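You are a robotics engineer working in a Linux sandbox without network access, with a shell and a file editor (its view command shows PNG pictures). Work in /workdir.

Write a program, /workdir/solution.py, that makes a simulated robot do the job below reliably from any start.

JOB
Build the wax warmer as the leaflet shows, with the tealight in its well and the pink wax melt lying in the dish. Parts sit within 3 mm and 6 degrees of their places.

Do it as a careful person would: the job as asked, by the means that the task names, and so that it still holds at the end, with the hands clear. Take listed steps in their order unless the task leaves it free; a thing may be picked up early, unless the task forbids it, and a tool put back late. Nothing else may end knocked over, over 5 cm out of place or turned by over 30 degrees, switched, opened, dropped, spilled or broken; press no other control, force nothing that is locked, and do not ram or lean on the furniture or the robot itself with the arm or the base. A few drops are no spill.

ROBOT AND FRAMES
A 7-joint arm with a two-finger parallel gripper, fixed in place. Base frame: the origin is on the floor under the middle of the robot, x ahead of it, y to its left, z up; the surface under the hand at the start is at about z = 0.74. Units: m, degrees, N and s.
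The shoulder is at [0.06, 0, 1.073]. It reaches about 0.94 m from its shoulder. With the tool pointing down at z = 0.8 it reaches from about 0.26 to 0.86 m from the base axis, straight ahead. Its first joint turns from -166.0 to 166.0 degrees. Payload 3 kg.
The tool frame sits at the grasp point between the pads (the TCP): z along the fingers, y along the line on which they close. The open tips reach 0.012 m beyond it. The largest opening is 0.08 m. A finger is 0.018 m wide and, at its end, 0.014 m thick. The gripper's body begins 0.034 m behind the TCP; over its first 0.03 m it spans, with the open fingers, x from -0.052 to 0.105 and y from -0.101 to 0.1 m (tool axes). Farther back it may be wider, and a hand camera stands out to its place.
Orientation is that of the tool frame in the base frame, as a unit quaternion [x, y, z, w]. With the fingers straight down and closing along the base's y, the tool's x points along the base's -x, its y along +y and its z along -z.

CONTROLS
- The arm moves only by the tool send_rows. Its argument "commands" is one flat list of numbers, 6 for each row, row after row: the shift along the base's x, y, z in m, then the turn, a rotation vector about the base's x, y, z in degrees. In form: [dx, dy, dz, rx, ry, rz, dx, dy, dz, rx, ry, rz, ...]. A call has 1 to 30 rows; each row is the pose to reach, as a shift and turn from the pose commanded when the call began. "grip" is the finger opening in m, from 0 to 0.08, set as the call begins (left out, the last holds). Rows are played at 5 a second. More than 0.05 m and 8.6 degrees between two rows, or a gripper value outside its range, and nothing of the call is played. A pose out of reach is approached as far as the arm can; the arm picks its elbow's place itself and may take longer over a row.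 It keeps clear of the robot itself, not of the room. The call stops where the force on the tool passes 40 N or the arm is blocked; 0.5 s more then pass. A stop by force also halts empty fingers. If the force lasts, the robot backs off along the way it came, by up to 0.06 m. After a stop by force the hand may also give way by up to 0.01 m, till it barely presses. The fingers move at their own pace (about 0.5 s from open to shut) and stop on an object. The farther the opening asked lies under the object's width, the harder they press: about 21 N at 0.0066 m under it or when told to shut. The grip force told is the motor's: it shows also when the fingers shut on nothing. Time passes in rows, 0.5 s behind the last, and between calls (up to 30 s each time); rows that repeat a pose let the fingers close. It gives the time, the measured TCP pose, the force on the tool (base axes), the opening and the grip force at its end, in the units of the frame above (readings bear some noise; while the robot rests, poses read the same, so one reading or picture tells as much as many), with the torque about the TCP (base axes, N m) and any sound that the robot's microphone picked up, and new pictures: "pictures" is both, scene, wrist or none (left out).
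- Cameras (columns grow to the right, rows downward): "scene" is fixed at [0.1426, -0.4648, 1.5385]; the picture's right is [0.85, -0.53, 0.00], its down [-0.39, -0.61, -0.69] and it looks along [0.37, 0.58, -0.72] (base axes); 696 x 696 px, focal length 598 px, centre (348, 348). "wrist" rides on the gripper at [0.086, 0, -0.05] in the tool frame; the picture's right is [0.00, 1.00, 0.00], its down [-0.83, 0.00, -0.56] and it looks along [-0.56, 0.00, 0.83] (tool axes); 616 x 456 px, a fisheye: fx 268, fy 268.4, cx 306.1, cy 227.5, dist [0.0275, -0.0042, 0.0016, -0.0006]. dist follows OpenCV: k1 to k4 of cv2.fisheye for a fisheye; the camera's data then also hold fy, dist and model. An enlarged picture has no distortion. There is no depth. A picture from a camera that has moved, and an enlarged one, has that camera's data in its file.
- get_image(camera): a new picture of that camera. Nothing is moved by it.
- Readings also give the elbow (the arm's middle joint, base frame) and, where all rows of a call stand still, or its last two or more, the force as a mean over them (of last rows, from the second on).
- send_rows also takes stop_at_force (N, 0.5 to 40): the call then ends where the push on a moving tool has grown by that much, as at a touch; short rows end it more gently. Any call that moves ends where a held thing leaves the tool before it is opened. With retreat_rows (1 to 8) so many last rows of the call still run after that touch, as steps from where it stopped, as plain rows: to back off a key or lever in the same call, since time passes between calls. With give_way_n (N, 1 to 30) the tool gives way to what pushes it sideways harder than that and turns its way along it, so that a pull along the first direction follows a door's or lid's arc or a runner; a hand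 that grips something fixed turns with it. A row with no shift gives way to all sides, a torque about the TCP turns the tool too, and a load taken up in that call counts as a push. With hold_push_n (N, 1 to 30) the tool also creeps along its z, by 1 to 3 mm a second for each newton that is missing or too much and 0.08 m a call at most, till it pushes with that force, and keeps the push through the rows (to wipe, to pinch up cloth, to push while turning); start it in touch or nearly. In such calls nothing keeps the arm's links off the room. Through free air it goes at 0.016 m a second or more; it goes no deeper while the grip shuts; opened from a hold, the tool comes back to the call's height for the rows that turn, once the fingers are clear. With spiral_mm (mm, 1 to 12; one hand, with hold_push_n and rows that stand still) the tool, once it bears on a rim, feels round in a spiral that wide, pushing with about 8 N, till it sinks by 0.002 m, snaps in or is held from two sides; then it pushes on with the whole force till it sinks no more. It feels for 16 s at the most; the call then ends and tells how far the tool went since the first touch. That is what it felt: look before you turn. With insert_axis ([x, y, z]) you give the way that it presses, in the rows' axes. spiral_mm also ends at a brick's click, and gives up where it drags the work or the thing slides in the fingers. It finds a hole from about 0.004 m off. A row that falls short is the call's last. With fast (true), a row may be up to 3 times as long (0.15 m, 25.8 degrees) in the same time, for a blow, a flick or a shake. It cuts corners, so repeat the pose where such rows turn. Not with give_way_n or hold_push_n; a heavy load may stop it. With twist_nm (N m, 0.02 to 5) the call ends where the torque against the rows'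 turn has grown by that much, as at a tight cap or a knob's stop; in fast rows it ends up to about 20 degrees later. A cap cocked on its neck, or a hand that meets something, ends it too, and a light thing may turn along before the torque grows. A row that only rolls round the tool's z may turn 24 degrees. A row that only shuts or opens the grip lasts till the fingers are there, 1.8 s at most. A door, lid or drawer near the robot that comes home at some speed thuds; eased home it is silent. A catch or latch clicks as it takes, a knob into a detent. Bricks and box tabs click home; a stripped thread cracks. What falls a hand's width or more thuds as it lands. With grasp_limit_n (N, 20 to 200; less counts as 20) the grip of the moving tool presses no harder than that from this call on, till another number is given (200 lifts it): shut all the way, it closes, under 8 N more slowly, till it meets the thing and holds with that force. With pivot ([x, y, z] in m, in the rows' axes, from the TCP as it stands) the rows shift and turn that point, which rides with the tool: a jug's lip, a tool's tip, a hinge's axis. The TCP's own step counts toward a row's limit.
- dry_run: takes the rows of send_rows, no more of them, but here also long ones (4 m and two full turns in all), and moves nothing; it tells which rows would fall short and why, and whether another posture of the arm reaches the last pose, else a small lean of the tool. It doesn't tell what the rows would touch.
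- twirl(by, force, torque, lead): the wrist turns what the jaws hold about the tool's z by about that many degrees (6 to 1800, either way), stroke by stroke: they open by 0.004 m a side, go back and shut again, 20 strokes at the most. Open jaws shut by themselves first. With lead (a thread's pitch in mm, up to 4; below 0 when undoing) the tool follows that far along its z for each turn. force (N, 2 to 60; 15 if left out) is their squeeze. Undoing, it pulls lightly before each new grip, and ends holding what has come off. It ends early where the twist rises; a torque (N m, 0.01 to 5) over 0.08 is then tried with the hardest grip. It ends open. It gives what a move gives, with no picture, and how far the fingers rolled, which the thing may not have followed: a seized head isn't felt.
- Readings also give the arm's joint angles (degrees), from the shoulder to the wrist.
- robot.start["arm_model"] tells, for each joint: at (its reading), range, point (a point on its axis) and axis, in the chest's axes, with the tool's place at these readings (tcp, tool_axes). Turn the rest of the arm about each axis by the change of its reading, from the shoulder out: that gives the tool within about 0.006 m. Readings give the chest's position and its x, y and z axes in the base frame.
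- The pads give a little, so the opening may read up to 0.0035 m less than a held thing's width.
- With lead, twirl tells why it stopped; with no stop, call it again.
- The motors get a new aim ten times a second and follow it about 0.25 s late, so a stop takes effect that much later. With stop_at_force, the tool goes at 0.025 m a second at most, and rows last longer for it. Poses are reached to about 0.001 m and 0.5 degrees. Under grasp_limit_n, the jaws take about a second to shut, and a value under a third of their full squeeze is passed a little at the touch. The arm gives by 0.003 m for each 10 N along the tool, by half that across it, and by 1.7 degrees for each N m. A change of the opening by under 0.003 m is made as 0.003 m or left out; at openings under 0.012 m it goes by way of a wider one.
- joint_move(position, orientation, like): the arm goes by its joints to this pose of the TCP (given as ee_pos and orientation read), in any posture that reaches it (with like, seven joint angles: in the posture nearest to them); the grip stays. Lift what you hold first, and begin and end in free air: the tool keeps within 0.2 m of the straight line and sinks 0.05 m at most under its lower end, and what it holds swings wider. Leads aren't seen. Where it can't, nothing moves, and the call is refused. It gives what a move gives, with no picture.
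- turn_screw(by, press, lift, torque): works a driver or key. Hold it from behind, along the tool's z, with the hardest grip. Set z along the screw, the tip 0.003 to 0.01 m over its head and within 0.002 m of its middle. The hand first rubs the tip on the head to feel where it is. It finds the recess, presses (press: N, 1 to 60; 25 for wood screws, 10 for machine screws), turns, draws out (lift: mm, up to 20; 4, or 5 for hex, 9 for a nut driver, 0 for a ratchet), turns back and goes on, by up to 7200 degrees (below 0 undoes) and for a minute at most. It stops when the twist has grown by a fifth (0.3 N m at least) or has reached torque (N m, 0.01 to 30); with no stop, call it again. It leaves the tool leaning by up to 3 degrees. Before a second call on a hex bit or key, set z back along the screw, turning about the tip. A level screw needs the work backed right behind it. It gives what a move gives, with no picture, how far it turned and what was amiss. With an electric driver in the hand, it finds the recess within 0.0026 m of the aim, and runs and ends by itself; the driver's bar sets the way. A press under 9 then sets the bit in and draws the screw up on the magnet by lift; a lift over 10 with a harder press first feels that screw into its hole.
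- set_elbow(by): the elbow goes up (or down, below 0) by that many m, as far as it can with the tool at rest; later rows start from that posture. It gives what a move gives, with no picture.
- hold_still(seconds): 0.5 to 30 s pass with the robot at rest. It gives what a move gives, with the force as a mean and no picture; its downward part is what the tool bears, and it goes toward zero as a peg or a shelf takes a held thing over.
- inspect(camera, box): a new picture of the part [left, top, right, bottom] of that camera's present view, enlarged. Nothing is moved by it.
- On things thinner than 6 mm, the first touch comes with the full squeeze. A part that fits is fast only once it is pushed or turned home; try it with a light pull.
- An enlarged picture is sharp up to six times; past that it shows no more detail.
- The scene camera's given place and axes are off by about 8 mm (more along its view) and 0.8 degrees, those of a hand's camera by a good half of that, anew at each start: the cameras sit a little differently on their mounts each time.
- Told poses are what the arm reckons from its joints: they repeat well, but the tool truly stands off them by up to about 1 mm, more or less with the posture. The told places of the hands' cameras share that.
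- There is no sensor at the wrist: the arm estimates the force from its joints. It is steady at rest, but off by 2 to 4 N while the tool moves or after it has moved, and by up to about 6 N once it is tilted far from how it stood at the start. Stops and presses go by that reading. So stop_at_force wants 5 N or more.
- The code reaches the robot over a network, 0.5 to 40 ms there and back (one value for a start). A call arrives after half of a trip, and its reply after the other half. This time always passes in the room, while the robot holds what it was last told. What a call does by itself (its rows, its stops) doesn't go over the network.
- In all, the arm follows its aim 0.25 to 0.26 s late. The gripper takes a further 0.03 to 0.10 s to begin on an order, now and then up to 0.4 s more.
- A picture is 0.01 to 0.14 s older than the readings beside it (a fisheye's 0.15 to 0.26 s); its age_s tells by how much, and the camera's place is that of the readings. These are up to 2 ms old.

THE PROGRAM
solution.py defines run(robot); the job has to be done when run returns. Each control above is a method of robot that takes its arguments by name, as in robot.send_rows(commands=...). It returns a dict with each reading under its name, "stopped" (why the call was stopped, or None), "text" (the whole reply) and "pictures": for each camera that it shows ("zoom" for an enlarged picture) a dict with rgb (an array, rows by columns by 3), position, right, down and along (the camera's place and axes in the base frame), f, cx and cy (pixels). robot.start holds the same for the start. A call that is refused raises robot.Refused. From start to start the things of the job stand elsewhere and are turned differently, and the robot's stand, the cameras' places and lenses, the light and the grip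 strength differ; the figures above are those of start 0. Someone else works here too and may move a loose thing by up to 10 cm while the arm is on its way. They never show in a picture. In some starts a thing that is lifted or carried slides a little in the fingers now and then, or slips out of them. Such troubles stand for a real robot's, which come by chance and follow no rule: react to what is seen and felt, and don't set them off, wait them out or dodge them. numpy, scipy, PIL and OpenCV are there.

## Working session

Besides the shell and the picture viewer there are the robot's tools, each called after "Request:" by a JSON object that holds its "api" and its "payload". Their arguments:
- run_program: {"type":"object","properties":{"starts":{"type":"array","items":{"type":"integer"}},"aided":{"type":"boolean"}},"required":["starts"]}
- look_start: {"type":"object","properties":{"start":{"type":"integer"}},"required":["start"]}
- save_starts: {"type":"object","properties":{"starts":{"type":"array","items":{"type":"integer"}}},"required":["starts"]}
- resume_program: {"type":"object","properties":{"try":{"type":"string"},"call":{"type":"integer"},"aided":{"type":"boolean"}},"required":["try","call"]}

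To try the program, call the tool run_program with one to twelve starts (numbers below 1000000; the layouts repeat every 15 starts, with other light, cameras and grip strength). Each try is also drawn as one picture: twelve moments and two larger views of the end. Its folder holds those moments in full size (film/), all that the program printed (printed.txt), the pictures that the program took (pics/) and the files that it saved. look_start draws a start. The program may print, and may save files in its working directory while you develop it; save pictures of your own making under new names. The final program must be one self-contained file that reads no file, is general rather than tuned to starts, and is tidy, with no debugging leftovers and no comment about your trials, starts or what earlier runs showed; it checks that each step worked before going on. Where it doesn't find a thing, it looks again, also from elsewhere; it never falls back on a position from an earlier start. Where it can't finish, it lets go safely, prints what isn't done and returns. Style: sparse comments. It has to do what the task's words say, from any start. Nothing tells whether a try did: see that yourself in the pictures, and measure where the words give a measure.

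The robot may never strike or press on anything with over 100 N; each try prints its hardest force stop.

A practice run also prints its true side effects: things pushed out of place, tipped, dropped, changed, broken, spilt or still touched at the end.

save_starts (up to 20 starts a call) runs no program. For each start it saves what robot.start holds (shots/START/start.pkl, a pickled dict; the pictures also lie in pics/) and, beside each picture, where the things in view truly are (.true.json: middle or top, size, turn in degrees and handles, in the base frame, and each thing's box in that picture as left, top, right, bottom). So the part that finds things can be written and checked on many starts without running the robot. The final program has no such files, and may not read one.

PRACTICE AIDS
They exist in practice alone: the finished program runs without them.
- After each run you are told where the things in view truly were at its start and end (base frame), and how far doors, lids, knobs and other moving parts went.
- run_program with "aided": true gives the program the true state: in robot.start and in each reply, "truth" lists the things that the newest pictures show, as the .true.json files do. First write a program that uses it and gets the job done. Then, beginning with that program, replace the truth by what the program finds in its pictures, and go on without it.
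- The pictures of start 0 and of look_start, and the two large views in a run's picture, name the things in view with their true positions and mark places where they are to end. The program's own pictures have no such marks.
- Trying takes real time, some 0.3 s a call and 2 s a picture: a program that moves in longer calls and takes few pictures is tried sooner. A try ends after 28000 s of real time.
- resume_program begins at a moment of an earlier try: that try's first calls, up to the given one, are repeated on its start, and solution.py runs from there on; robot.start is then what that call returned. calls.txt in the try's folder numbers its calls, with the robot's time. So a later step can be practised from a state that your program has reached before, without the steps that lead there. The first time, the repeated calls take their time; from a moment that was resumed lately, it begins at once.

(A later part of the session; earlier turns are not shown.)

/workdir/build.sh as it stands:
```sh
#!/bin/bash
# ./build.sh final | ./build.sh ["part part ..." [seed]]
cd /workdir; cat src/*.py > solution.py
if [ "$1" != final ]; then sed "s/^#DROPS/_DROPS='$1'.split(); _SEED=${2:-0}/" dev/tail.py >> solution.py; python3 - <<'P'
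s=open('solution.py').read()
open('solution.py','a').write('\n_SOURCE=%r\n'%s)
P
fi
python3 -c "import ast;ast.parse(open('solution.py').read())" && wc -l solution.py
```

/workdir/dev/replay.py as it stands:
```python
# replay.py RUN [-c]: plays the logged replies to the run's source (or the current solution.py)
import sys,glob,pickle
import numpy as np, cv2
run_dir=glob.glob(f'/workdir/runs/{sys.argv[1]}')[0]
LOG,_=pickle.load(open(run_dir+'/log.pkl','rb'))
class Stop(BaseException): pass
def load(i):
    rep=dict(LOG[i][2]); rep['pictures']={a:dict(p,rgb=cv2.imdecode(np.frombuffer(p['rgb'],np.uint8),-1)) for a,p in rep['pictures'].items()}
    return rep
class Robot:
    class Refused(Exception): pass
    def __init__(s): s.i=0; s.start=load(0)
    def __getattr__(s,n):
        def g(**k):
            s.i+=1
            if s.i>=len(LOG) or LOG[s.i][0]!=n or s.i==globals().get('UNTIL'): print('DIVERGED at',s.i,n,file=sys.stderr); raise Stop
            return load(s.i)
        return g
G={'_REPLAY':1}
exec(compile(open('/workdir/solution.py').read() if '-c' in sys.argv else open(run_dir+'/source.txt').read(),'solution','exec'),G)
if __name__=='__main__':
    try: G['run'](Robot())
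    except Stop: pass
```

```bash
cd /workdir && sed -n 300,520p src/g_build.py; cat dev/tail.py
```

```text
                return
            goal = place(goal)

    def put_down(self):
        name = self.world.held[0]
        self.touch_down()
        self.let_go()
        self.lost.add(name)
        self.in_the_way = [other for other in self.in_the_way if other != name]

    def ways_out(self, name):
        """Shifts of a part that run into nothing, each with a cost that is low if it ends free to be taken."""
        world, T = self.world, self.world.poses[name]
        body, free = body_of(name, T), self.free_places(name)
        picks = np.concatenate([tools[::3] for _, tools in self.grips(name)])
        least = min(world.clearance(body, name).min(), 0.002) - 0.002
        for angle, length in itertools.product(range(0, 360, 90 if toppled(name, T) else 45), (0.018, 0.04, 0.07, 0.1)):
            way = heading(azimuth(T[:3, 2]) + angle) * length
            if world.clearance(body + np.linspace(0.15, 1, 7)[:, None, None] * way, name).min() >= least:
                tools = pose(way) @ picks
                room = world.room(tools, part_of(name, T).opening, [name, 'table'])
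                room = np.max(room, initial=-0.05, where=np.isfinite(self.arm.strain(tools)))
                cramped = 10 * (room < 0.003) + 400 * max(0.015 - room, 0)
                yield way, cramped + 50 * norm((free - middle_of(name, T) - way)[:, :2], axis=1).min()

    def move_clear(self, name):
        """Pushes a part towards a free place; a post with no room behind it is drawn or rolled out from above."""
        T = self.world.poses[name]
        middle, bottom = middle_of(name, T), max(bottom_of(name, T), TABLE)
        body, moves = body_of(name, T) - middle, []
        for (way, cost), aside in itertools.product(self.ways_out(name), (0, -0.008, 0.008, -0.032, 0.032)):
            ahead, side = unit(way), np.cross(UP, unit(way))
            if abs(aside) <= (body @ side).max() + 0.003 and bottom < TABLE + 0.03:
                start = np.r_[(middle + ahead * ((body @ ahead).min() - 0.02) + side * aside)[:2], bottom + 0.003]
                moves.append((cost + 200 * abs(aside), self.push, start, way + ahead * 0.008, (0, 15, -25)))
            if toppled(name, T) and lean_of(T) > 80:
                start = middle + T[:3, 2] * aside + UP * POST_R
                extra, stroke = (3, way) if abs(ahead @ T[:3, 2]) > 0.5 else (7, ahead * 0.016)
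                moves.append((cost + extra + 50 * abs(aside), self.drag, start, stroke, (0, 10)))
        best, chosen = np.inf, None
        for handicap, act, start, stroke, tilts in sorted(moves, key=lambda move: move[0]):
            if handicap < best:
                tools = np.concatenate([pose(start + UP * tip_depth(t)) @ spun(np.arange(0, 360, 15)) @ tilted(t)
                                        for t in tilts])
                cost = np.max([self.cost(pose(stroke * t) @ tools, 0, [name, 'table'], HOVER) for t in (0, 0.5, 1)], 0)
                cost += self.shunned(tools) + handicap
                if cost.min() < best:
                    best, chosen = cost.min(), (act, tools[cost.argmin()], stroke)
        if chosen is None:
            raise Trouble(f'the {kind(name)} cannot be moved clear')
        act, tool, stroke = chosen
        self.failed.append(tool)
        act(name, tool, stroke)

    def push(self, name, tool, stroke):
        arm, world = self.arm, self.world
        arm.shut()
        self.travel(shift(z=HOVER) @ tool)
        if arm.feel(tool) < 0.002:
            arm.feel(pose(stroke) @ tool)
            world.put(name, pose(place_of(arm.aim) - place_of(tool) - unit(stroke) * 0.008) @ world.poses[name])
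            arm.move(pose(-unit(stroke) * 0.004) @ arm.aim)

    def drag(self, name, tool, stroke):
        """Draws a part along with the shut fingertips resting on it."""
        arm, world = self.arm, self.world
        arm.shut()
        self.travel(shift(z=0.03) @ tool)
        arm.feel(shift(z=0.003) @ tool)
        arm.feel(shift(z=-0.004) @ tool, 5, 0.003)
        arm.follow(arm.line(arm.aim, pose(stroke) @ arm.aim), 0.005, hold_push_n=5)
        arm.rise(0.04, 0.05)
        world.put(name, pose(stroke) @ world.poses[name])

    def centre_melt(self):
        T = self.world.poses['melt']
        tools = pose(place_of(T) + UP * (MELT_H + FINGER_TIP)) @ spun(np.arange(0, 360, 15)) @ DOWN
        cost = self.cost(tools, 0, self.done + ['melt'], HOVER) + turn_size(tools, self.arm.aim) / 150
        self.drag('melt', tools[cost.argmin()], (place_of(self.seat('melt')) - place_of(T)) * [1, 1, 0])
        self.arm.open(PARTS['melt'].release)

    def sits_right(self, name):
        """Whether a part is known to be in one of its places; if so it counts as set in."""
        T = self.world.poses[name]
        for hole, seat in self.seats(name).items():
            off = middle_of(name, T) - middle_of(name, seat)
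            if norm(off[:2]) < 0.0024 and -0.004 < off[2] < 0.0025 and lean_of(T) < (2.5 if name == 'ring' else 4):
                self.world.attach(name, seat, 'foot')
                self.done.append(name)
                if hole is not None:
                    self.holes[name] = hole
                return True
        return False

    def confirm(self, name):
        """Looks whether a part that was let go is in its place, from two more sides if in doubt."""
        part = PARTS[kind(name)]
        self.measure(part.support)
        seat = self.seat(name)
        view = self.eyes.close_up(body_of(name, seat))
        model = {'post': lambda eye: post_edges(eye, HOLE_DEPTH), 'tealight': wax_edges,
                 'ring': plain_ring_edges}.get(kind(name), part.edges)
        free = [0.003, 0.003, 0.003, 3, 3, 0.01]
        spread = {'post': [0.0005, 0.0005, 0.004, 1, 1, 0.01], 'ring': free, 'dish': free}.get(kind(name), LEVEL)
        fit = Fit(view, model, seat, spread, 0.004, tolerance=part.tolerance)
        if fit.good(0.6) and fit.evenness > 0.6 and (name != 'tealight' or wick_shows([view], fit.T) > 0):
            self.world.put(name, fit.T)
            if self.sits_right(name):
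                return
        self.find(name)
        self.measure(part.support)
        if not self.sits_right(name):
            raise Trouble(f'the {kind(name)} does not sit right')

    def install(self, name):
        """Takes a part one step on: into its place, or onto the table if it is in the way or held askew."""
        world = self.world
        if not world.held:
            if name in self.lost or name not in world.poses:
                self.find(name)
                self.lost.discard(name)
            if name not in self.in_the_way and self.sits_right(name):
                return
            if name == 'melt' and lean_of(world.poses[name]) < 30 and gap(world.poses[name], self.seat(name)) < 0.022:
                self.centre_melt()
            else:
                self.pick(name)
        if world.held:
            if name in self.in_the_way or askew(world.held[1]):
                return self.put_down()
            self.lower(name, self.line_up(name))
            self.let_go()
        if name == 'melt':
            self.confirm(self.done.pop())
        self.confirm(name)

    def make_room(self, name):
        """Frees a part that lies between the posts by taking the nearest post out again, any other by moving it."""
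        poses = self.world.poses
        middle = middle_of(name, poses[name])
        if 'ring' in self.done or not self.holes or norm((middle - place_of(poses['foot']))[:2]) > FOOT_R + 0.015:
            return self.move_clear(name)
        post = min(self.holes, key=lambda n: norm(place_of(poses[n]) - middle))
        self.in_the_way = [post] + (self.in_the_way or [name])
        self.done.remove(post)
        del self.holes[post]

    def recover(self, name, trouble):
        """Gets the hand clear after a step went wrong, and marks what has to be looked for again."""
        arm, world = self.arm, self.world
        if isinstance(trouble, Missed):
            self.failed.append(trouble.tool)
        if arm.least_width:
            with suppress(Dropped):
                return arm.rise(0.04, 0.05)
        if world.held:
            world.put(name, world.fallen(name, middle_of(name, arm.tool @ world.held[1])))
            world.held = None
        self.lost.add(name)
        if isinstance(trouble, Hemmed):
            self.make_room(name)
        else:
            arm.open(self.release(name))
        arm.rise(0.04, 0.05)

    @property
    def to_do(self):
        return [name for name in ORDER if name not in self.done]

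    def build(self):
        self.take_stock(self.calibrate(), ['holder', 'tealight', 'ring', 'dish', 'melt'])
        places = [np.r_[T[:2, 3], TABLE] for name, T in self.world.poses.items() if kind(name) != 'post']
        self.table_places = np.mean(list(itertools.combinations_with_replacement(places, 3)), axis=1)
        tries, last = dict.fromkeys(ORDER, 0), None
        while self.to_do:
            name = (self.in_the_way + self.to_do)[0]
            tries[name] += 1
            if tries[name] > 20:
                raise last or Trouble(f'the {kind(name)} could not be turned upright')
            try:
                if self.world.held and tries[name] % 4 == 0:
                    self.put_down()
                else:
                    self.install(name)
            except (Trouble, self.refused) as trouble:
                last = trouble
                with suppress(Trouble, self.refused):
                    self.recover(name, trouble)

    def withdraw(self):
        """Sets down what is still held and takes the hand clear."""
        arm = self.arm
        with suppress(Trouble, self.refused):
            if self.world.held and arm.least_width:
                arm.rise(0.04, 0.05)
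                self.put_down()
        with suppress(Trouble, self.refused):
            if arm.least_width:
                arm.feel(at_height(arm.aim, TABLE))
                self.let_go()
            arm.rise(0.08)


def run(robot):
    builder = Builder(robot)
    try:
        builder.build()
    except Exception as trouble:
        print(f'Stopped: {trouble}. Not set in: {", ".join(builder.to_do)}.')
    builder.withdraw()


# ---- development tracing ----
import pickle as _pk, sys as _sys, traceback as _tb, time as _time
np.set_printoptions(precision=1, suppress=True, linewidth=200)
_LOG=[]; _FITS=[]; _TRACE=[]; _print=print
def _say(*a): _flush(); _TRACE.append(' '.join(str(x) for x in a))
def print(*a): _say('SAID',*a); _print(*a)
def _mm(T): return '%s lean %.1f yaw %.0f'%(place_of(T)*1e3,lean_of(T),yaw_of(T))
def _things(r):
    t=r.get('truth')
    return [] if not t else (t['things'] if isinstance(t,dict) else t)
_NAMES={'warmer foot':'foot','tealight':'tealight','dish ring':'ring','wax dish':'dish','wax melt':'melt','post holder':'holder','brass post':'post'}
_H=dict(foot=.022,tealight=.016,ring=.006,dish=.029,melt=.017,holder=.022,post=.085)
def _png(a): return cv2.imencode('.png',np.asarray(a))[1].tobytes()
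class _Rec:
    def __init__(s,r): s.r=r; s.start=r.start; s.Refused=r.Refused; s.keep('start',{},r.start); s.truth={t['name']:t for t in _things(r.start)}; s.p=r.start['ee_pos']
    def keep(s,n,k,rep):
        c=dict(rep); c['pictures']={a:dict(p,rgb=_png(p['rgb'])) for a,p in rep.get('pictures',{}).items()}
        for p in rep.get('pictures',{}).values(): p['call']=len(_LOG)
        _LOG.append((n,k,c))
    def __getattr__(s,n):
        f=getattr(s.r,n)
        def g(**k):
            if n=='send_rows' and _HOOK and 'stop_at_force' not in k and len(k['commands'])>=48:
                R=np.reshape(k['commands'],(-1,6)); j=max(1,min(len(R)-3,int(_HOOK.pop()*len(R))))
                f(commands=R[:j].ravel().tolist()); f(commands=(R[j:j+2]-R[j-1]).ravel().tolist(),grip=min(.08,s.w+_OPEN[0])); rep=f(commands=[0.]*18,grip=0.); rep['stopped']='dropped on purpose'; _say('DROP on purpose row',j,len(R))
            else: rep=f(**k)
            s.keep(n,k,rep); s.w=rep.get('grip_width',.08) if 'grip_width' in rep else getattr(s,'__dict__').get('w',.08)
            for t in _things(rep):
                if t['name']=='brass post' or n=='send_rows': continue
                o=s.truth.get(t['name']); s.truth[t['name']]=t
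                if o and (norm(np.subtract(o['centre'],t['centre']))>.003 or abs(wrap(o['yaw']-t['yaw']))>4) and norm(np.subtract(t['centre'],s.p))>.09 and t['name']!='ring rest': _say('  MOVED',t['name'],o['centre'],t['centre'],o['yaw'],t['yaw'],t['tilt'])
            s.p=rep.get('ee_pos',s.p)
            if 'wrist_force' in rep and n not in('inspect','get_image'):
                o={a:b for a,b in k.items() if a not in('commands','insert_axis')}
                ex=[l for l in rep['text'].split('\n') if l.split(':')[0] not in('time','ee_pos','orientation','wrist_force','ft_torque','grip_width','finger_force','joint angles','elbow','chest position','chest axes',"joints allow a turn about the tool's z of") and 'mean' not in l and not l.startswith('truth')]
                _say('  #%d t%.0f %s'%(len(_LOG)-1,rep['time'],'rows%d'%(len(k['commands'])//6) if 'commands' in k else n),o or '',np.array(rep['ee_pos'])*1e3,'F',np.array(rep['wrist_force']),'w%.1f'%(rep['grip_width']*1e3),' | '.join(ex).replace('the force on the tool changed by as much as was asked','force').replace("; the commanded pose now lies on the row's line, as far along as the tool got",'').replace('; the commanded pose is now the measured one','')[:300])
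            return rep
        return g
_view0=View.__init__
def _view(s,picture,*a,**k): _view0(s,picture,*a,**k); s.call=picture.get('call',0)
View.__init__=_view
_fit0=Fit.__init__
def _fit(s,view,model,guess,*a,**k):
    _fit0(s,view,model,guess,*a,**k)
    fr_=_sys._getframe(1); who=fr_.f_code.co_name
    while 'name' not in fr_.f_locals and (fr_.f_code.co_name.startswith('<') or fr_.f_code.co_name in ('fit','best_fit')): fr_=fr_.f_back
    who=fr_.f_code.co_name
    while 'name' not in fr_.f_locals and fr_.f_code.co_name!='calibrate' and fr_.f_back: fr_=fr_.f_back
    nm=kind(fr_.f_locals.get('name','foot'))
    if who=='measure_post_end' and guess[2,3]<.7625: nm='foot'
    fr=a[2] if who=='measure_load' else None
    rel=' d%s'%((place_of(s.T)-place_of(guess))*1e3) if fr is None else ' inhand d%s r%s'%((place_of(inv(fr)@s.T)-place_of(inv(fr)@guess))*1e3,Rotation.from_matrix((inv(fr)@s.T@inv(guess)@fr)[:3,:3]).as_rotvec(degrees=True))
    tr=[t for t in _things(_LOG[view.call][2]) if _NAMES.get(t['name'])==nm]; t=None
    if tr:
        c=apply(s.T,[0,0,_H[nm]/2]); t=min(tr,key=lambda t:norm(c-t['centre'])); rel+=' ERR%s tilt%s'%((c-t['centre'])*1e3,t['tilt'])
        if fr is not None: rel+=' TRUE%s'%((apply(inv(fr),t['centre'])-apply(inv(fr)@guess,[0,0,_H[nm]/2]))*1e3)
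    s.line=('    fit%d @%d %s %s %s q%.2f e%.2f n%d %s%s'%(len(_FITS),view.call,who,nm,'zoom' if view.dist is None else 'wide',s.quality,s.evenness,s.count,_mm(s.T),rel))
    _FITS.append(dict(call=view.call,name=nm,who=who,guess=guess,args=a,kw=k,T=s.T,camera=view.T,free=_png(view.free),colour=view.table_colour,q=s.quality,truth=t,
                      points=np.vstack([e[0] for e in model(apply(inv(s.T),view.eye))]),bad=s.pixels[~s.inliers] if s.count else []))
    _PEND.append(s)
Fit.__init__=_fit
_PEND=[]
def _flush():
    best={}
    for s in _PEND:
        key=(s.view.call,s.line.split()[3],s.line.split()[2]=='measure_load'); n=best.get(key,(0,None))
        best[key]=(n[0]+1,s if n[1] is None or getattr(s,'chosen',0) or (not getattr(n[1],'chosen',0) and (s.evenness>n[1].evenness+.1 if key[2] else s.count>n[1].count+3)) else n[1])
    _PEND.clear()
    for n,s in best.values(): _TRACE.append(s.line+(' x%d'%n if n>1 else ''))
_jf0=joint_fit
def joint_fit(views,model,guess,middle,*a):
    n=len(_PEND); m=len(_FITS); r=_jf0(views,model,guess,middle,*a); del _PEND[n:]; del _FITS[m:-2]
    c=apply(r[1],[0,0,middle]); tr=[t for v in views for t in _things(_LOG[v.call][2])]; t=min(tr,key=lambda t:norm(c-t['centre'])) if tr else None
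    if r[0]>.5: _say('    joint fit%d %.2f %s'%(len(_FITS)-2,r[0],_mm(r[1])),'' if t is None else '%s ERR%s tilt%s'%(t['name'],(c-t['centre'])*1e3,t['tilt']))
    return r
_tr0=Trouble.__init__
def _tr(s,*a): _tr0(s,*a); _say('TROUBLE',type(s).__name__,*a)
Trouble.__init__=_tr
def _wrap(cls,n):
    f=getattr(cls,n)
    def g(s,*a,**k):
        _say(n,*[x for x in a if isinstance(x,str) or isinstance(x,list) and x and isinstance(x[0],str)])
        r=f(s,*a,**k)
        if n=='take_stock': _say('   ',{a:[int(x) for x in place_of(T)*1e3] for a,T in s.world.poses.items()},'leaflet',None if s.world.leaflet is None else _mm(s.world.leaflet))
        if n=='calibrate': _say('    offset',s.eyes.offset*1e3,'mount',place_of(s.eyes.mount)*1e3,Rotation.from_matrix(s.eyes.mount[:3,:3]).as_rotvec(degrees=True)*10,_mm(s.world.poses['foot']))
        if n=='examine': _say('    examined',r,_mm(s.world.poses[a[0]]) if r else '')
        return r
    setattr(cls,n,g)
for _n in ('survey','take_stock','calibrate','find','pick','line_up','confirm','recover','put_down','examine','move_clear','push','drag','centre_melt','touch_down','make_room'):
    if hasattr(Builder,_n): _wrap(Builder,_n)
_HOOK=[]; _OPEN=[.02]; _DROPS=[]; _RNG=[]
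_pick0=Builder.pick
def _pick(s,name):
    _pick0(s,name)
    if not _RNG: _RNG.append(np.random.default_rng(int(abs(_LOG[0][2]['pictures']['scene']['position'][0])*1e5)+_SEED))
    if name in _DROPS and not askew(s.grip): _DROPS.remove(name); _HOOK.append(_RNG[0].uniform(.25,1)); _OPEN[0]=.04 if name in('dish','ring') else .02
Builder.pick=_pick
_SEED=0
_inst0=Builder.install
def _inst(s,name):
    if 'stop_'+name in _DROPS: raise SystemExit
    _inst0(s,name)
Builder.install=_inst
#DROPS
_STATE=None
#STATE
if _STATE:
    def _cal(s):
        s.eyes.offset=np.array(_STATE['offset'])/1e3; s.eyes.mount=nudge(np.r_[np.array(_STATE['mount'])/1e3,np.array(_STATE['rot'])/10]); s.eyes.margin=.0012
        s.eyes.table_colour=_STATE['colour']; w=s.world; w.leaflet=np.array(_STATE['leaflet'])
        for k,T in _STATE['poses'].items(): w.poses[k]=np.array(T)
        for k in _STATE['done']:
            for h,T in s.seats(k).items():
                if kind(k)!='post' or gap(T,w.poses[k])<.01: w.put(k,T); assert s.sits_right(k),k; break
        for k in ORDER:
            if k not in s.done and kind(k)=='post' and k!=_STATE['lost']: w.parents[k]='holder'
        s.lost.add(_STATE['lost']); s.middle=np.array(_STATE['middle'])
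    Builder.calibrate=_cal; _ts=Builder.take_stock; Builder.take_stock=lambda s,v,n: v and _ts(s,v,n)
    _rec0=_Rec.__init__
    def _rec(s,r):
        st=dict(r.hold_still(seconds=.5)); st['pictures']={c:r.get_image(camera=c)['pictures'][c] for c in('scene','wrist')}; st['arm_model']=_STATE['arm_model']; st['chest position']=_STATE['chest']
        class R:
            start=st
            def __getattr__(q,n): return getattr(r,n)
        _rec0(s,R())
    _Rec.__init__=_rec
_build0=Builder.build
def _build(s):
    try: _build0(s)
    except Trouble: raise
    except Exception: _say('CRASH',_tb.format_exc()[-900:]); raise
Builder.build=_build
_run=run
def run(robot):
    t0=_time.process_time()
    try: _run(_Rec(robot))
    except Trouble as e: print('Trouble',e)
    except SystemExit: pass
    except Exception: print(_tb.format_exc()[-600:])
    finally:
        _say('cpu %.0f calls %d'%(_time.process_time()-t0,len(_LOG)))
        if '_REPLAY' in globals(): _print('\n'.join(_TRACE))
        else: _pk.dump((_LOG,_FITS),open('log.pkl','wb')); open('source.txt','w').write(_SOURCE); open('trace.txt','w').write('\n'.join(_TRACE)+'\n')
```

```bash
cd /workdir && ./build.sh final && awk 'length>120' solution.py | wc -l && cp solution.py /tmp/final_040.py && cp -r src /tmp/src_040 && grep -n "truth\|open(\|pickle" solution.py | head; cat dev/rec.sh; ls dev
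```

```text
2141 solution.py
0
1024:    def open(self, opening):
1824:        arm.open(part.opening)
1903:        arm.open(self.release(name))
2011:        self.arm.open(PARTS['melt'].release)
2094:            arm.open(self.release(name))
#!/bin/bash
# recovery digest
for d in "$@"; do for r in /workdir/runs/$d*; do echo "== ${r##*/} $(grep ^cpu $r/trace.txt)"; grep -E "MOVED|CRASH|TROUBLE|SAID|DROP|^survey|^put_down|^push|^drag|^centre_melt|^touch|^make_room|examined|sound|left the|blocked" $r/trace.txt | tail -n +2 | grep -v "Dropped it" | sed 's/  MOVED \(.*\) \[.*\] \(\[.*\]\) [-0-9.]* \(.*\)/  MOVED \1 \2 \3/; s/ on purpose row//; s/    examined/   ex/' | cut -c1-${W:-130} | uniq -c | sed 's/^ *1 //; s/^ *//' | head -${N:-40}; done; done
base0.py
base1.py
cal0.py
cal1.py
col.py
dump.py
ed.py
exp_head.py
grab.py
leaf0.py
lib.py
mc.py
mk.py
mont.py
posts.py
posts2.py
rec.sh
replay.py
show.py
state.py
sum.sh
t2.py
t3.py
t4.py
t5.py
t6.py
t_fit.py
t_ins.py
t_load.py
t_search.py
t_z.py
tail.py
track.py
vis0.py
```

Request:
{"api": "run_program", "payload": {"starts": [108,109,110,111,112,113,114,115,116,117,118,119]}}

```text
start 108: the program ran to its end; ended at 255 s after 195 calls; force stops 0; side effects: none; picture: runs/040_start108/film.png
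truly, at the start (base frame, m): warmer foot middle [0.566, 0.191, 0.751], turned 132.0 degrees; brass post middle [0.527, 0.427, 0.788], turned -123.0 degrees; brass post middle [0.502, 0.389, 0.788], turned -123.0 degrees; brass post middle [0.478, 0.351, 0.788], turned -123.0 degrees; tealight middle [0.681, 0.488, 0.748], turned -67.0 degrees; dish ring middle [0.609, -0.002, 0.755], turned -74.0 degrees; wax dish middle [0.58, -0.191, 0.755], turned 6.0 degrees; wax melt middle [0.651, 0.321, 0.748], turned 22.0 degrees; ring rest middle [0.609, -0.002, 0.746], turned -94.0 degrees
truly, at the end (base frame, m): warmer foot middle [0.566, 0.191, 0.751], turned 132.0 degrees; brass post middle [0.532, 0.16, 0.789], turned -133.0 degrees; brass post middle [0.556, 0.236, 0.789], turned -143.0 degrees; tealight middle [0.566, 0.191, 0.764], turned -25.0 degrees; dish ring middle [0.566, 0.191, 0.827], turned -108.0 degrees; wax dish middle [0.565, 0.191, 0.835], turned 46.0 degrees; wax melt middle [0.565, 0.191, 0.841], turned 22.0 degrees; ring rest middle [0.604, 0.0, 0.746], turned -96.0 degrees; post holder middle [0.502, 0.389, 0.751], turned -123.0 degrees; leaflet middle [0.891, 0.164, 0.873], turned -90.0 degrees

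start 109: the program ran to its end; ended at 273 s after 215 calls; force stops 0; side effects: none; picture: runs/040_start109/film.png
truly, at the start (base frame, m): warmer foot middle [0.557, 0.088, 0.751], turned -4.0 degrees; brass post middle [0.685, 0.293, 0.788], turned -81.0 degrees; brass post middle [0.692, 0.248, 0.788], turned -81.0 degrees; brass post middle [0.699, 0.204, 0.788], turned -81.0 degrees; tealight middle [0.699, 0.015, 0.748], turned 11.0 degrees; dish ring middle [0.52, -0.069, 0.755], turned -74.0 degrees; wax dish middle [0.609, -0.322, 0.755], turned 98.0 degrees; wax melt middle [0.511, 0.232, 0.748], turned -165.0 degrees; ring rest middle [0.52, -0.069, 0.746], turned -94.0 degrees
truly, at the end (base frame, m): warmer foot middle [0.557, 0.088, 0.751], turned -4.0 degrees; brass post middle [0.516, 0.068, 0.789], turned -91.0 degrees; brass post middle [0.561, 0.134, 0.789], turned -51.0 degrees; dish ring middle [0.558, 0.088, 0.827], turned -124.0 degrees; wax dish middle [0.556, 0.088, 0.836], turned 148.0 degrees; wax melt middle [0.557, 0.088, 0.842], turned -115.0 degrees; ring rest middle [0.516, -0.068, 0.746], turned -96.0 degrees; post holder middle [0.692, 0.248, 0.751], turned -81.0 degrees; leaflet middle [0.897, 0.021, 0.873], turned -93.0 degrees

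start 110: the program ran to its end; ended at 258 s after 196 calls; force stops 0; side effects: none; picture: runs/040_start110/film.png
truly, at the start (base frame, m): warmer foot middle [0.388, 0.668, 0.751], turned -151.0 degrees; brass post middle [0.168, 0.755, 0.788], turned -30.0 degrees; brass post middle [0.207, 0.732, 0.788], turned -30.0 degrees; brass post middle [0.246, 0.709, 0.788], turned -30.0 degrees; tealight middle [0.327, 0.822, 0.748], turned -170.0 degrees; dish ring middle [0.453, 0.476, 0.755], turned -3.0 degrees; wax dish middle [0.564, 0.293, 0.755], turned -102.0 degrees; wax melt middle [0.27, 0.549, 0.748], turned -54.0 degrees; post holder middle [0.207, 0.732, 0.751], turned -30.0 degrees; ring rest middle [0.453, 0.476, 0.746], turned -23.0 degrees
truly, at the end (base frame, m): warmer foot middle [0.388, 0.668, 0.751], turned -151.0 degrees; brass post middle [0.411, 0.628, 0.789], turned 9.0 degrees; brass post middle [0.342, 0.669, 0.789], turned -70.0 degrees; tealight middle [0.389, 0.668, 0.764], turned 100.0 degrees; dish ring middle [0.389, 0.668, 0.827], turned 89.0 degrees; wax dish middle [0.388, 0.669, 0.836], turned -92.0 degrees; wax melt middle [0.388, 0.669, 0.841], turned -54.0 degrees; post holder middle [0.207, 0.732, 0.751], turned -30.0 degrees; ring rest middle [0.451, 0.473, 0.746], turned -24.0 degrees; leaflet middle [0.523, 0.906, 0.873], turned -56.0 degrees

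start 111: the program ran to its end; ended at 262 s after 207 calls; force stops 0; side effects: none; picture: runs/040_start111/film.png
truly, at the start (base frame, m): warmer foot middle [0.625, 0.192, 0.751], turned 163.0 degrees; brass post middle [0.676, 0.411, 0.788], turned -124.0 degrees; brass post middle [0.651, 0.373, 0.788], turned -124.0 degrees; brass post middle [0.626, 0.336, 0.788], turned -124.0 degrees; tealight middle [0.75, 0.323, 0.748], turned 99.0 degrees; dish ring middle [0.536, -0.002, 0.755], turned -66.0 degrees; wax dish middle [0.823, -0.183, 0.755], turned 25.0 degrees; wax melt middle [0.428, 0.32, 0.748], turned -114.0 degrees; ring rest middle [0.536, -0.002, 0.746], turned -86.0 degrees
truly, at the end (base frame, m): warmer foot middle [0.625, 0.192, 0.751], turned 163.0 degrees; brass post middle [0.612, 0.148, 0.789], turned -85.0 degrees; brass post middle [0.594, 0.226, 0.789], turned -114.0 degrees; brass post middle [0.67, 0.203, 0.789], turned -134.0 degrees; dish ring middle [0.625, 0.192, 0.827], turned -77.0 degrees; wax dish middle [0.624, 0.193, 0.835], turned 46.0 degrees; wax melt middle [0.625, 0.192, 0.841], turned -134.0 degrees; post holder middle [0.651, 0.373, 0.751], turned -124.0 degrees; ring rest middle [0.53, -0.001, 0.746], turned -88.0 degrees; leaflet middle [0.919, 0.248, 0.873], turned -95.0 degrees

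start 112: the program ran to its end; ended at 255 s after 196 calls; force stops 0; side effects: none; picture: runs/040_start112/film.png
truly, at the start (base frame, m): warmer foot middle [0.576, -0.024, 0.751], turned 78.0 degrees; brass post middle [0.635, 0.256, 0.788], turned -113.0 degrees; brass post middle [0.618, 0.215, 0.788], turned -113.0 degrees; brass post middle [0.6, 0.173, 0.788], turned -113.0 degrees; tealight middle [0.494, 0.122, 0.748], turned 150.0 degrees; dish ring middle [0.63, -0.237, 0.755], turned -63.0 degrees; wax dish middle [0.645, -0.461, 0.755], turned -57.0 degrees; wax melt middle [0.699, -0.001, 0.748], turned 44.0 degrees; post holder middle [0.618, 0.215, 0.751], turned -113.0 degrees
truly, at the end (base frame, m): warmer foot middle [0.576, -0.024, 0.751], turned 78.0 degrees; brass post middle [0.531, -0.014, 0.789], turned -151.0 degrees; brass post middle [0.59, -0.068, 0.789], turned -103.0 degrees; tealight middle [0.575, -0.024, 0.764], turned 130.0 degrees; dish ring middle [0.576, -0.024, 0.827], turned -42.0 degrees; wax dish middle [0.575, -0.024, 0.836], turned -38.0 degrees; wax melt middle [0.576, -0.024, 0.841], turned 74.0 degrees; ring rest middle [0.63, -0.237, 0.746], turned -83.0 degrees; post holder middle [0.618, 0.215, 0.751], turned -113.0 degrees; leaflet middle [0.911, -0.098, 0.873], turned -98.0 degrees

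start 113: the program ran to its end; ended at 289 s after 215 calls; force stops 0; side effects: none; picture: runs/040_start113/film.png
truly, at the start (base frame, m): warmer foot middle [0.48, 0.004, 0.751], turned 44.0 degrees; brass post middle [0.634, 0.159, 0.788], turned -64.0 degrees; brass post middle [0.653, 0.118, 0.788], turned -64.0 degrees; brass post middle [0.673, 0.078, 0.788], turned -64.0 degrees; tealight middle [0.715, -0.026, 0.748], turned -81.0 degrees; dish ring middle [0.611, -0.209, 0.755], turned -97.0 degrees; wax dish middle [0.535, -0.347, 0.755], turned 122.0 degrees; wax melt middle [0.639, 0.253, 0.748], turned 75.0 degrees; post holder middle [0.653, 0.118, 0.751], turned -64.0 degrees
truly, at the end (base frame, m): warmer foot middle [0.48, 0.004, 0.751], turned 44.0 degrees; brass post middle [0.448, 0.037, 0.789], turned -104.0 degrees; brass post middle [0.467, -0.04, 0.789], turned -45.0 degrees; tealight middle [0.48, 0.005, 0.764], turned -82.0 degrees; dish ring middle [0.48, 0.004, 0.827], turned -76.0 degrees; wax dish middle [0.479, 0.003, 0.836], turned 149.0 degrees; wax melt middle [0.479, 0.004, 0.841], turned 35.0 degrees; post holder middle [0.653, 0.118, 0.751], turned -64.0 degrees; ring rest middle [0.608, -0.205, 0.746], turned -118.0 degrees

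start 114: the program ran to its end; ended at 265 s after 201 calls; force stops 0; side effects: none; picture: runs/040_start114/film.png
truly, at the start (base frame, m): warmer foot middle [0.399, 0.541, 0.751], turned -136.0 degrees; brass post middle [0.286, 0.746, 0.788], turned -30.0 degrees; brass post middle [0.325, 0.724, 0.788], turned -30.0 degrees; brass post middle [0.363, 0.701, 0.788], turned -30.0 degrees; tealight middle [0.268, 0.572, 0.748], turned -37.0 degrees; dish ring middle [0.535, 0.419, 0.755], turned 4.0 degrees; wax dish middle [0.69, 0.328, 0.755], turned -98.0 degrees; wax melt middle [0.454, 0.737, 0.748], turned 11.0 degrees
truly, at the end (base frame, m): warmer foot middle [0.399, 0.541, 0.751], turned -136.0 degrees; brass post middle [0.354, 0.529, 0.789], turned -71.0 degrees; brass post middle [0.431, 0.507, 0.789], turned -70.0 degrees; tealight middle [0.398, 0.54, 0.764], turned -7.0 degrees; dish ring middle [0.399, 0.54, 0.827], turned 104.0 degrees; wax dish middle [0.399, 0.54, 0.836], turned -69.0 degrees; wax melt middle [0.399, 0.54, 0.841], turned 34.0 degrees; ring rest middle [0.535, 0.419, 0.746], turned -16.0 degrees; post holder middle [0.324, 0.724, 0.751], turned -30.0 degrees; leaflet middle [0.588, 0.815, 0.873], turned -43.0 degrees

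start 115: the program ran to its end; ended at 289 s after 211 calls; force stops 0; side effects: none; picture: runs/040_start115/film.png
truly, at the start (base frame, m): warmer foot middle [0.391, 0.4, 0.751], turned 38.0 degrees; brass post middle [0.351, 0.671, 0.788], turned -46.0 degrees; brass post middle [0.382, 0.639, 0.788], turned -46.0 degrees; brass post middle [0.413, 0.606, 0.788], turned -46.0 degrees; tealight middle [0.42, 0.752, 0.748], turned 104.0 degrees; dish ring middle [0.551, 0.306, 0.755], turned -28.0 degrees; wax dish middle [0.692, 0.21, 0.755], turned -153.0 degrees; wax melt middle [0.489, 0.461, 0.748], turned 66.0 degrees; ring rest middle [0.551, 0.306, 0.746], turned -48.0 degrees
truly, at the end (base frame, m): warmer foot middle [0.391, 0.4, 0.751], turned 38.0 degrees; brass post middle [0.373, 0.358, 0.789], turned -56.0 degrees; brass post middle [0.437, 0.407, 0.789], turned -76.0 degrees; tealight middle [0.391, 0.401, 0.764], turned -46.0 degrees; dish ring middle [0.391, 0.4, 0.827], turned 38.0 degrees; wax dish middle [0.391, 0.399, 0.836], turned -134.0 degrees; wax melt middle [0.392, 0.4, 0.841], turned -44.0 degrees; ring rest middle [0.551, 0.306, 0.746], turned -48.0 degrees; post holder middle [0.382, 0.639, 0.751], turned -46.0 degrees; leaflet middle [0.692, 0.636, 0.873], turned -24.0 degrees

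start 116: the program ran to its end; ended at 269 s after 199 calls; force stops 0; side effects: none; picture: runs/040_start116/film.png
truly, at the start (base frame, m): warmer foot middle [0.469, 0.46, 0.751], turned -61.0 degrees; brass post middle [0.467, 0.631, 0.788], turned -44.0 degrees; brass post middle [0.5, 0.6, 0.788], turned -44.0 degrees; brass post middle [0.532, 0.569, 0.788], turned -44.0 degrees; tealight middle [0.413, 0.786, 0.748], turned -116.0 degrees; dish ring middle [0.62, 0.36, 0.755], turned -42.0 degrees; wax dish middle [0.605, 0.142, 0.755], turned 140.0 degrees; wax melt middle [0.296, 0.423, 0.748], turned -3.0 degrees
truly, at the end (base frame, m): warmer foot middle [0.469, 0.46, 0.751], turned -61.0 degrees; brass post middle [0.469, 0.414, 0.789], turned -3.0 degrees; brass post middle [0.429, 0.483, 0.789], turned -94.0 degrees; brass post middle [0.509, 0.482, 0.789], turned -84.0 degrees; tealight middle [0.469, 0.46, 0.764], turned -15.0 degrees; dish ring middle [0.469, 0.459, 0.827], turned -61.0 degrees; wax dish middle [0.468, 0.459, 0.836], turned 179.0 degrees; wax melt middle [0.468, 0.459, 0.841], turned -13.0 degrees; post holder middle [0.5, 0.6, 0.751], turned -44.0 degrees; ring rest middle [0.62, 0.36, 0.746], turned -62.0 degrees; leaflet middle [0.709, 0.654, 0.873], turned -32.0 degrees

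start 117: the program ran to its end; ended at 286 s after 204 calls; force stops 0; side effects: none; picture: runs/040_start117/film.png
truly, at the start (base frame, m): warmer foot middle [0.448, 0.557, 0.751], turned -50.0 degrees; brass post middle [0.194, 0.696, 0.788], turned -28.0 degrees; brass post middle [0.234, 0.674, 0.788], turned -28.0 degrees; brass post middle [0.273, 0.653, 0.788], turned -28.0 degrees; tealight middle [0.291, 0.791, 0.748], turned -128.0 degrees; dish ring middle [0.529, 0.349, 0.755], turned -33.0 degrees; wax dish middle [0.737, 0.375, 0.755], turned -35.0 degrees; wax melt middle [0.348, 0.675, 0.748], turned 25.0 degrees; post holder middle [0.234, 0.674, 0.751], turned -28.0 degrees
truly, at the end (base frame, m): warmer foot middle [0.448, 0.557, 0.751], turned -50.0 degrees; brass post middle [0.455, 0.511, 0.79], turned -18.0 degrees; brass post middle [0.404, 0.573, 0.789], turned -89.0 degrees; tealight middle [0.448, 0.558, 0.764], turned 52.0 degrees; dish ring middle [0.448, 0.557, 0.827], turned -50.0 degrees; wax dish middle [0.447, 0.556, 0.836], turned -16.0 degrees; wax melt middle [0.448, 0.557, 0.842], turned 96.0 degrees; leaflet middle [0.657, 0.74, 0.873], turned -56.0 degrees; ring rest middle [0.528, 0.349, 0.746], turned -53.0 degrees; post holder middle [0.233, 0.674, 0.751], turned -29.0 degrees

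start 118: the program ran to its end; ended at 254 s after 199 calls; force stops 0; side effects: none; picture: runs/040_start118/film.png
truly, at the start (base frame, m): warmer foot middle [0.626, 0.04, 0.751], turned 165.0 degrees; brass post middle [0.614, 0.291, 0.788], turned -91.0 degrees; brass post middle [0.612, 0.246, 0.788], turned -91.0 degrees; brass post middle [0.611, 0.201, 0.788], turned -91.0 degrees; tealight middle [0.461, 0.01, 0.748], turned -69.0 degrees; dish ring middle [0.525, -0.142, 0.755], turned -85.0 degrees; wax dish middle [0.62, -0.327, 0.755], turned -166.0 degrees; wax melt middle [0.531, 0.176, 0.748], turned -170.0 degrees; ring rest middle [0.525, -0.142, 0.746], turned -105.0 degrees; leaflet middle [0.84, -0.04, 0.873], turned -85.0 degrees
truly, at the end (base frame, m): warmer foot middle [0.626, 0.04, 0.751], turned 165.0 degrees; brass post middle [0.594, 0.073, 0.789], turned -133.0 degrees; brass post middle [0.614, -0.004, 0.789], turned -132.0 degrees; brass post middle [0.671, 0.052, 0.789], turned -132.0 degrees; tealight middle [0.626, 0.04, 0.764], turned -69.0 degrees; dish ring middle [0.626, 0.04, 0.827], turned -76.0 degrees; wax dish middle [0.625, 0.04, 0.836], turned -126.0 degrees; wax melt middle [0.625, 0.04, 0.841], turned -160.0 degrees; leaflet middle [0.84, -0.04, 0.873], turned -85.0 degrees; post holder middle [0.612, 0.246, 0.751], turned -91.0 degrees; ring rest middle [0.52, -0.139, 0.746], turned -106.0 degrees

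start 119: the program ran to its end; ended at 268 s after 206 calls; force stops 0; side effects: none; picture: runs/040_start119/film.png
truly, at the start (base frame, m): warmer foot middle [0.55, 0.093, 0.751], turned 47.0 degrees; brass post middle [0.554, 0.351, 0.788], turned -72.0 degrees; brass post middle [0.568, 0.308, 0.788], turned -72.0 degrees; brass post middle [0.582, 0.266, 0.788], turned -72.0 degrees; tealight middle [0.733, 0.116, 0.748], turned 39.0 degrees; dish ring middle [0.677, -0.133, 0.755], turned -99.0 degrees; wax dish middle [0.837, -0.219, 0.755], turned 2.0 degrees; wax melt middle [0.752, 0.214, 0.748], turned -68.0 degrees; ring rest middle [0.677, -0.133, 0.746], turned -119.0 degrees
truly, at the end (base frame, m): warmer foot middle [0.55, 0.093, 0.751], turned 47.0 degrees; brass post middle [0.517, 0.124, 0.789], turned -111.0 degrees; brass post middle [0.539, 0.048, 0.789], turned -122.0 degrees; brass post middle [0.594, 0.106, 0.789], turned -112.0 degrees; tealight middle [0.55, 0.092, 0.764], turned 42.0 degrees; dish ring middle [0.55, 0.092, 0.827], turned -74.0 degrees; wax dish middle [0.549, 0.092, 0.835], turned 31.0 degrees; wax melt middle [0.55, 0.092, 0.841], turned -79.0 degrees; post holder middle [0.568, 0.308, 0.751], turned -72.0 degrees; ring rest middle [0.676, -0.133, 0.746], turned -120.0 degrees; leaflet middle [0.924, 0.119, 0.873], turned -91.0 degrees
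```

```bash
cd /workdir && cat runs/040_start*/printed.txt | head; ls runs/040_start109 runs/040_start109/film; ls runs/040_start109/pics | tail -5; cat dev/mont.py | head -30
```

```text
runs/040_start109:
calls.txt
film
film.png
pics
printed.txt
solution.py

runs/040_start109/film:
00_0s.png
01_15s.png
02_40s.png
03_61s.png
04_78s.png
05_97s.png
06_123s.png
07_146s.png
08_173s.png
09_203s.png
10_239s.png
11_273s.png
244_zoom.png
245_zoom.json
245_zoom.png
246_zoom.json
246_zoom.png
import numpy as np
from PIL import Image, ImageDraw
def mont(ims,path,cols=4,size=None,labels=None):
    ims=[Image.fromarray(i) if isinstance(i,np.ndarray) else i for i in ims]
    if size: ims=[i.resize((size,int(size*i.height/i.width))) for i in ims]
    w=max(i.width for i in ims);h=max(i.height for i in ims)
    W=Image.new('RGB',(w*cols,h*((len(ims)+cols-1)//cols)))
    for k,i in enumerate(ims):
        W.paste(i,(w*(k%cols),h*(k//cols)))
        if labels: ImageDraw.Draw(W).text((w*(k%cols)+3,h*(k//cols)+3),str(labels[k]),fill=(255,255,0))
    W.save(path)
```

View /workdir/runs/040_start109/film.png

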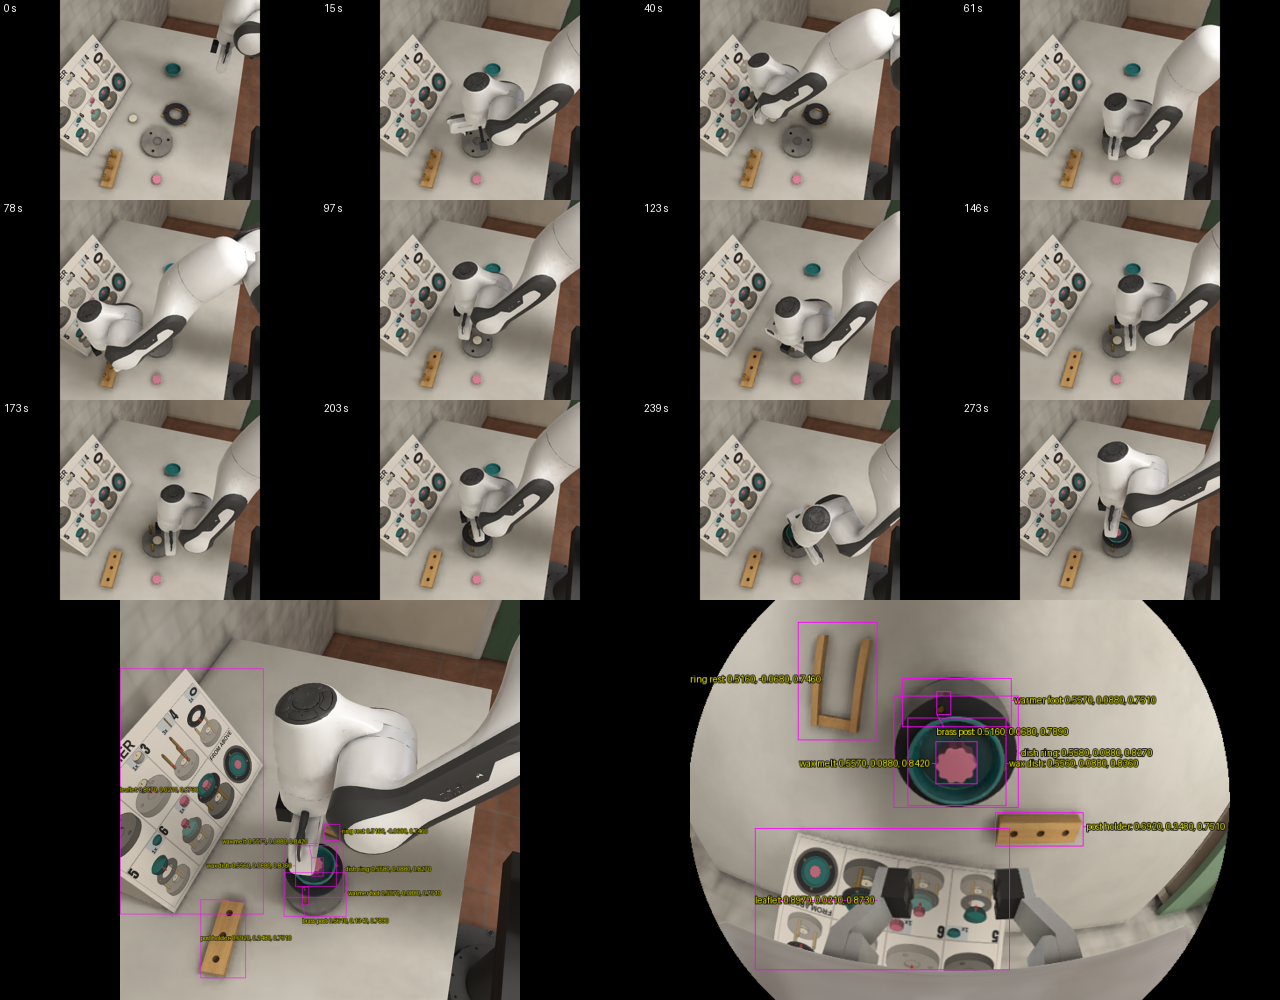

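```bash
cd /workdir && cat dev/grab.py dev/mk.py dev/state.py dev/show.py dev/ed.py; for r in 82 85 75; do echo == $r; grep -n "DROP\|^examine\|^find\|examined\|^survey" runs/039_start$r/trace.txt | tail -22 | head -8; done
```

```text
# grab.py RUN method nth out.pkl : replays and saves the builder's state at the nth call of a method
import sys,pickle
args=sys.argv[1:]; sys.argv=[sys.argv[0],args[0]]
src=open('/workdir/dev/replay.py').read().replace("if __name__=='__main__':","if 0:")
exec(src)
G['_DROPS'].clear(); B=G['Builder']; f=getattr(B,args[1]); n=[0]
def g(s,*a,**k):
    n[0]+=1
    if n[0]==int(args[2]):
        st=dict(poses=s.world.poses,parents=s.world.parents,leaflet=s.world.leaflet,done=s.done,holes=s.holes,table_places=s.table_places,failed=s.failed,aim=s.arm.aim,opening=s.arm.opening,start=load(0),args=a,held=s.world.held)
        pickle.dump(st,open(args[3],'wb')); print('saved',a,file=sys.stderr); raise Stop
    return f(s,*a,**k)
setattr(B,args[1],g); G['_print']=lambda *a:None
try: G['run'](Robot())
except Stop: pass
import pickle,numpy as np
exec(''.join(open('/workdir/src/'+f).read() for f in sorted(__import__('os').listdir('/workdir/src'))))
np.set_printoptions(precision=3,suppress=True,linewidth=200)
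def mk(path):
    st=pickle.load(open(path,'rb'))
    class R:
        start=st['start']
        class Refused(Exception): pass
    b=Builder(R()); w=b.world
    w.poses,w.parents,w.leaflet,w.held=st['poses'],st['parents'],st['leaflet'],st['held']
    b.done,b.holes,b.table_places,b.failed=st['done'],st['holes'],st['table_places'],st['failed']
    b.arm.aim=b.arm.tool=st['aim']; b.arm.opening=st['opening']
    return b
# state.py RUN call done_count  -> patches solution.py so that it can be resumed there
import re
exec(open('/workdir/dev/lib.py').read())
run,call,nd=sys.argv[1],int(sys.argv[2]),int(sys.argv[3])
LOG,F=load_run(run); tr=open(f'/workdir/runs/{run}/trace.txt').read()
m=re.search(r'offset \[(.*?)\] mount \[(.*?)\] \[(.*?)\]',tr); v=[[float(x) for x in g.split()] for g in m.groups()]
m=re.findall(r'leaflet \[(.*?)\] lean \S+ yaw (\S+)',tr)[0]; leaf=upright(np.array([float(x) for x in m[0].split()])/1e3,float(m[1]))
poses={}
for f in F:
    if f['call']<=call and f['q']>.6 and f['who'] in('fit','calibrate') and f['name'] in('foot','holder','tealight','ring','dish','melt'): poses[f['name']]=f['T']
T={}
for n,k,c in LOG[:call+1]:
    t=c.get('truth') or []
    for x in (t['things'] if isinstance(t,dict) else t): T[x['name']]=x
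H=dict(foot=.022,tealight=.016,ring=.006,dish=.029,melt=.017,holder=.022)
for a,k in NAMES.items():
    if k in H and k not in('foot','holder') and a in T: poses[k]=upright(np.array(T[a]['centre'])-UP*H[k]/2)
poses['foot']=upright(np.r_[poses['foot'][:2,3],TABLE],yaw_of(poses['foot']))
poses['rest']=upright(T['ring rest']['centre'][:2]+[TABLE],T['ring rest']['yaw'])
P=apply(poses['foot'],hole_places(FOOT_H-HOLE_DEPTH)); P=P[np.argsort(-norm(P[:,:2],axis=1))]
for i in range(3): poses[f'post{i+1}']=upright(P[i]) if i+1<nd else poses['holder']@pose(slot_places()[i]) if i+1>nd else upright([*P[i][:2],TABLE])
s0=LOG[0][2]; sc=s0['pictures']['scene']; eye,al=np.array(sc['position']),np.array(sc['along'])
S=dict(offset=v[0],mount=v[1],rot=v[2],colour=tuple(float(x) for x in F[-1]['colour']),leaflet=leaf.tolist(),poses={k:x.tolist() for k,x in poses.items()},done=ORDER[:nd],lost=ORDER[nd],
       arm_model=s0['arm_model'],chest=list(s0['chest position']),middle=(eye+al*(TABLE-eye[2])/al[2]).tolist())
s=open('/workdir/solution.py').read(); open('/workdir/solution.py','w').write(s.replace('\n#STATE\n','\n_STATE=%r\n'%S,1))
print({k:(np.array(x)[:3,3]*1e3).round() for k,x in S['poses'].items()})
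# show.py RUN fitnumbers... | cN (picture of call N)
exec(open('/workdir/dev/lib.py').read())
ims=[];labels=[]
for a in sys.argv[1:]:
    if 'start' in a: LOG,F=load_run(a); continue
    if a[0]=='c': ims.append(picture(LOG,int(a[1:]))['rgb']); labels.append(a); continue
    f=F[int(a)]; v=fit_view(LOG,f); im=picture(LOG,f['call'])['rgb'].copy(); im[v.free==0]=(im[v.free==0]*.75+[0,0,50]).astype(np.uint8)
    for q in np.clip(v.project(apply(f['T'],f['points'])),-999,2000): cv2.circle(im,tuple(int(a*16) for a in q),16,(255,0,0),-1,cv2.LINE_AA,4)
    for q in f['bad']: cv2.circle(im,tuple(int(a*16) for a in q),20,(0,255,0),-1,cv2.LINE_AA,4)
    ims.append(im); labels.append('%s q%.2f'%(a,f['q']))
c=min(len(ims),3 if len(ims)<=6 else 4); mont(ims,'/workdir/a.png',c,min(600,1500//c),labels)
def sub(f,a,b):
    f='/workdir/src/'+{'a':'a_geometry.py','b':'b_view.py','c':'c_search.py','d':'d_arm.py','e':'e_eyes.py','f':'f_job.py','g':'g_build.py','t':'../dev/tail.py'}[f]
    s=open(f).read(); assert s.count(a)==1,(f,s.count(a),a); open(f,'w').write(s.replace(a,b))
== 82
759:    examined False 
760:survey
764:examine ring
767:    examined False 
768:survey
772:examine ring
775:    examined False 
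776:survey
== 85
1021:examine ring
1024:    examined False 
1025:examine ring
1028:    examined False 
1033:find ring
1034:examine ring
1037:    examined False 
1038:survey
== 75
1110:survey
1114:examine ring
1117:    examined False 
1118:survey
1123:examine ring
1126:    examined False 
1131:find ring
1132:examine ring
```

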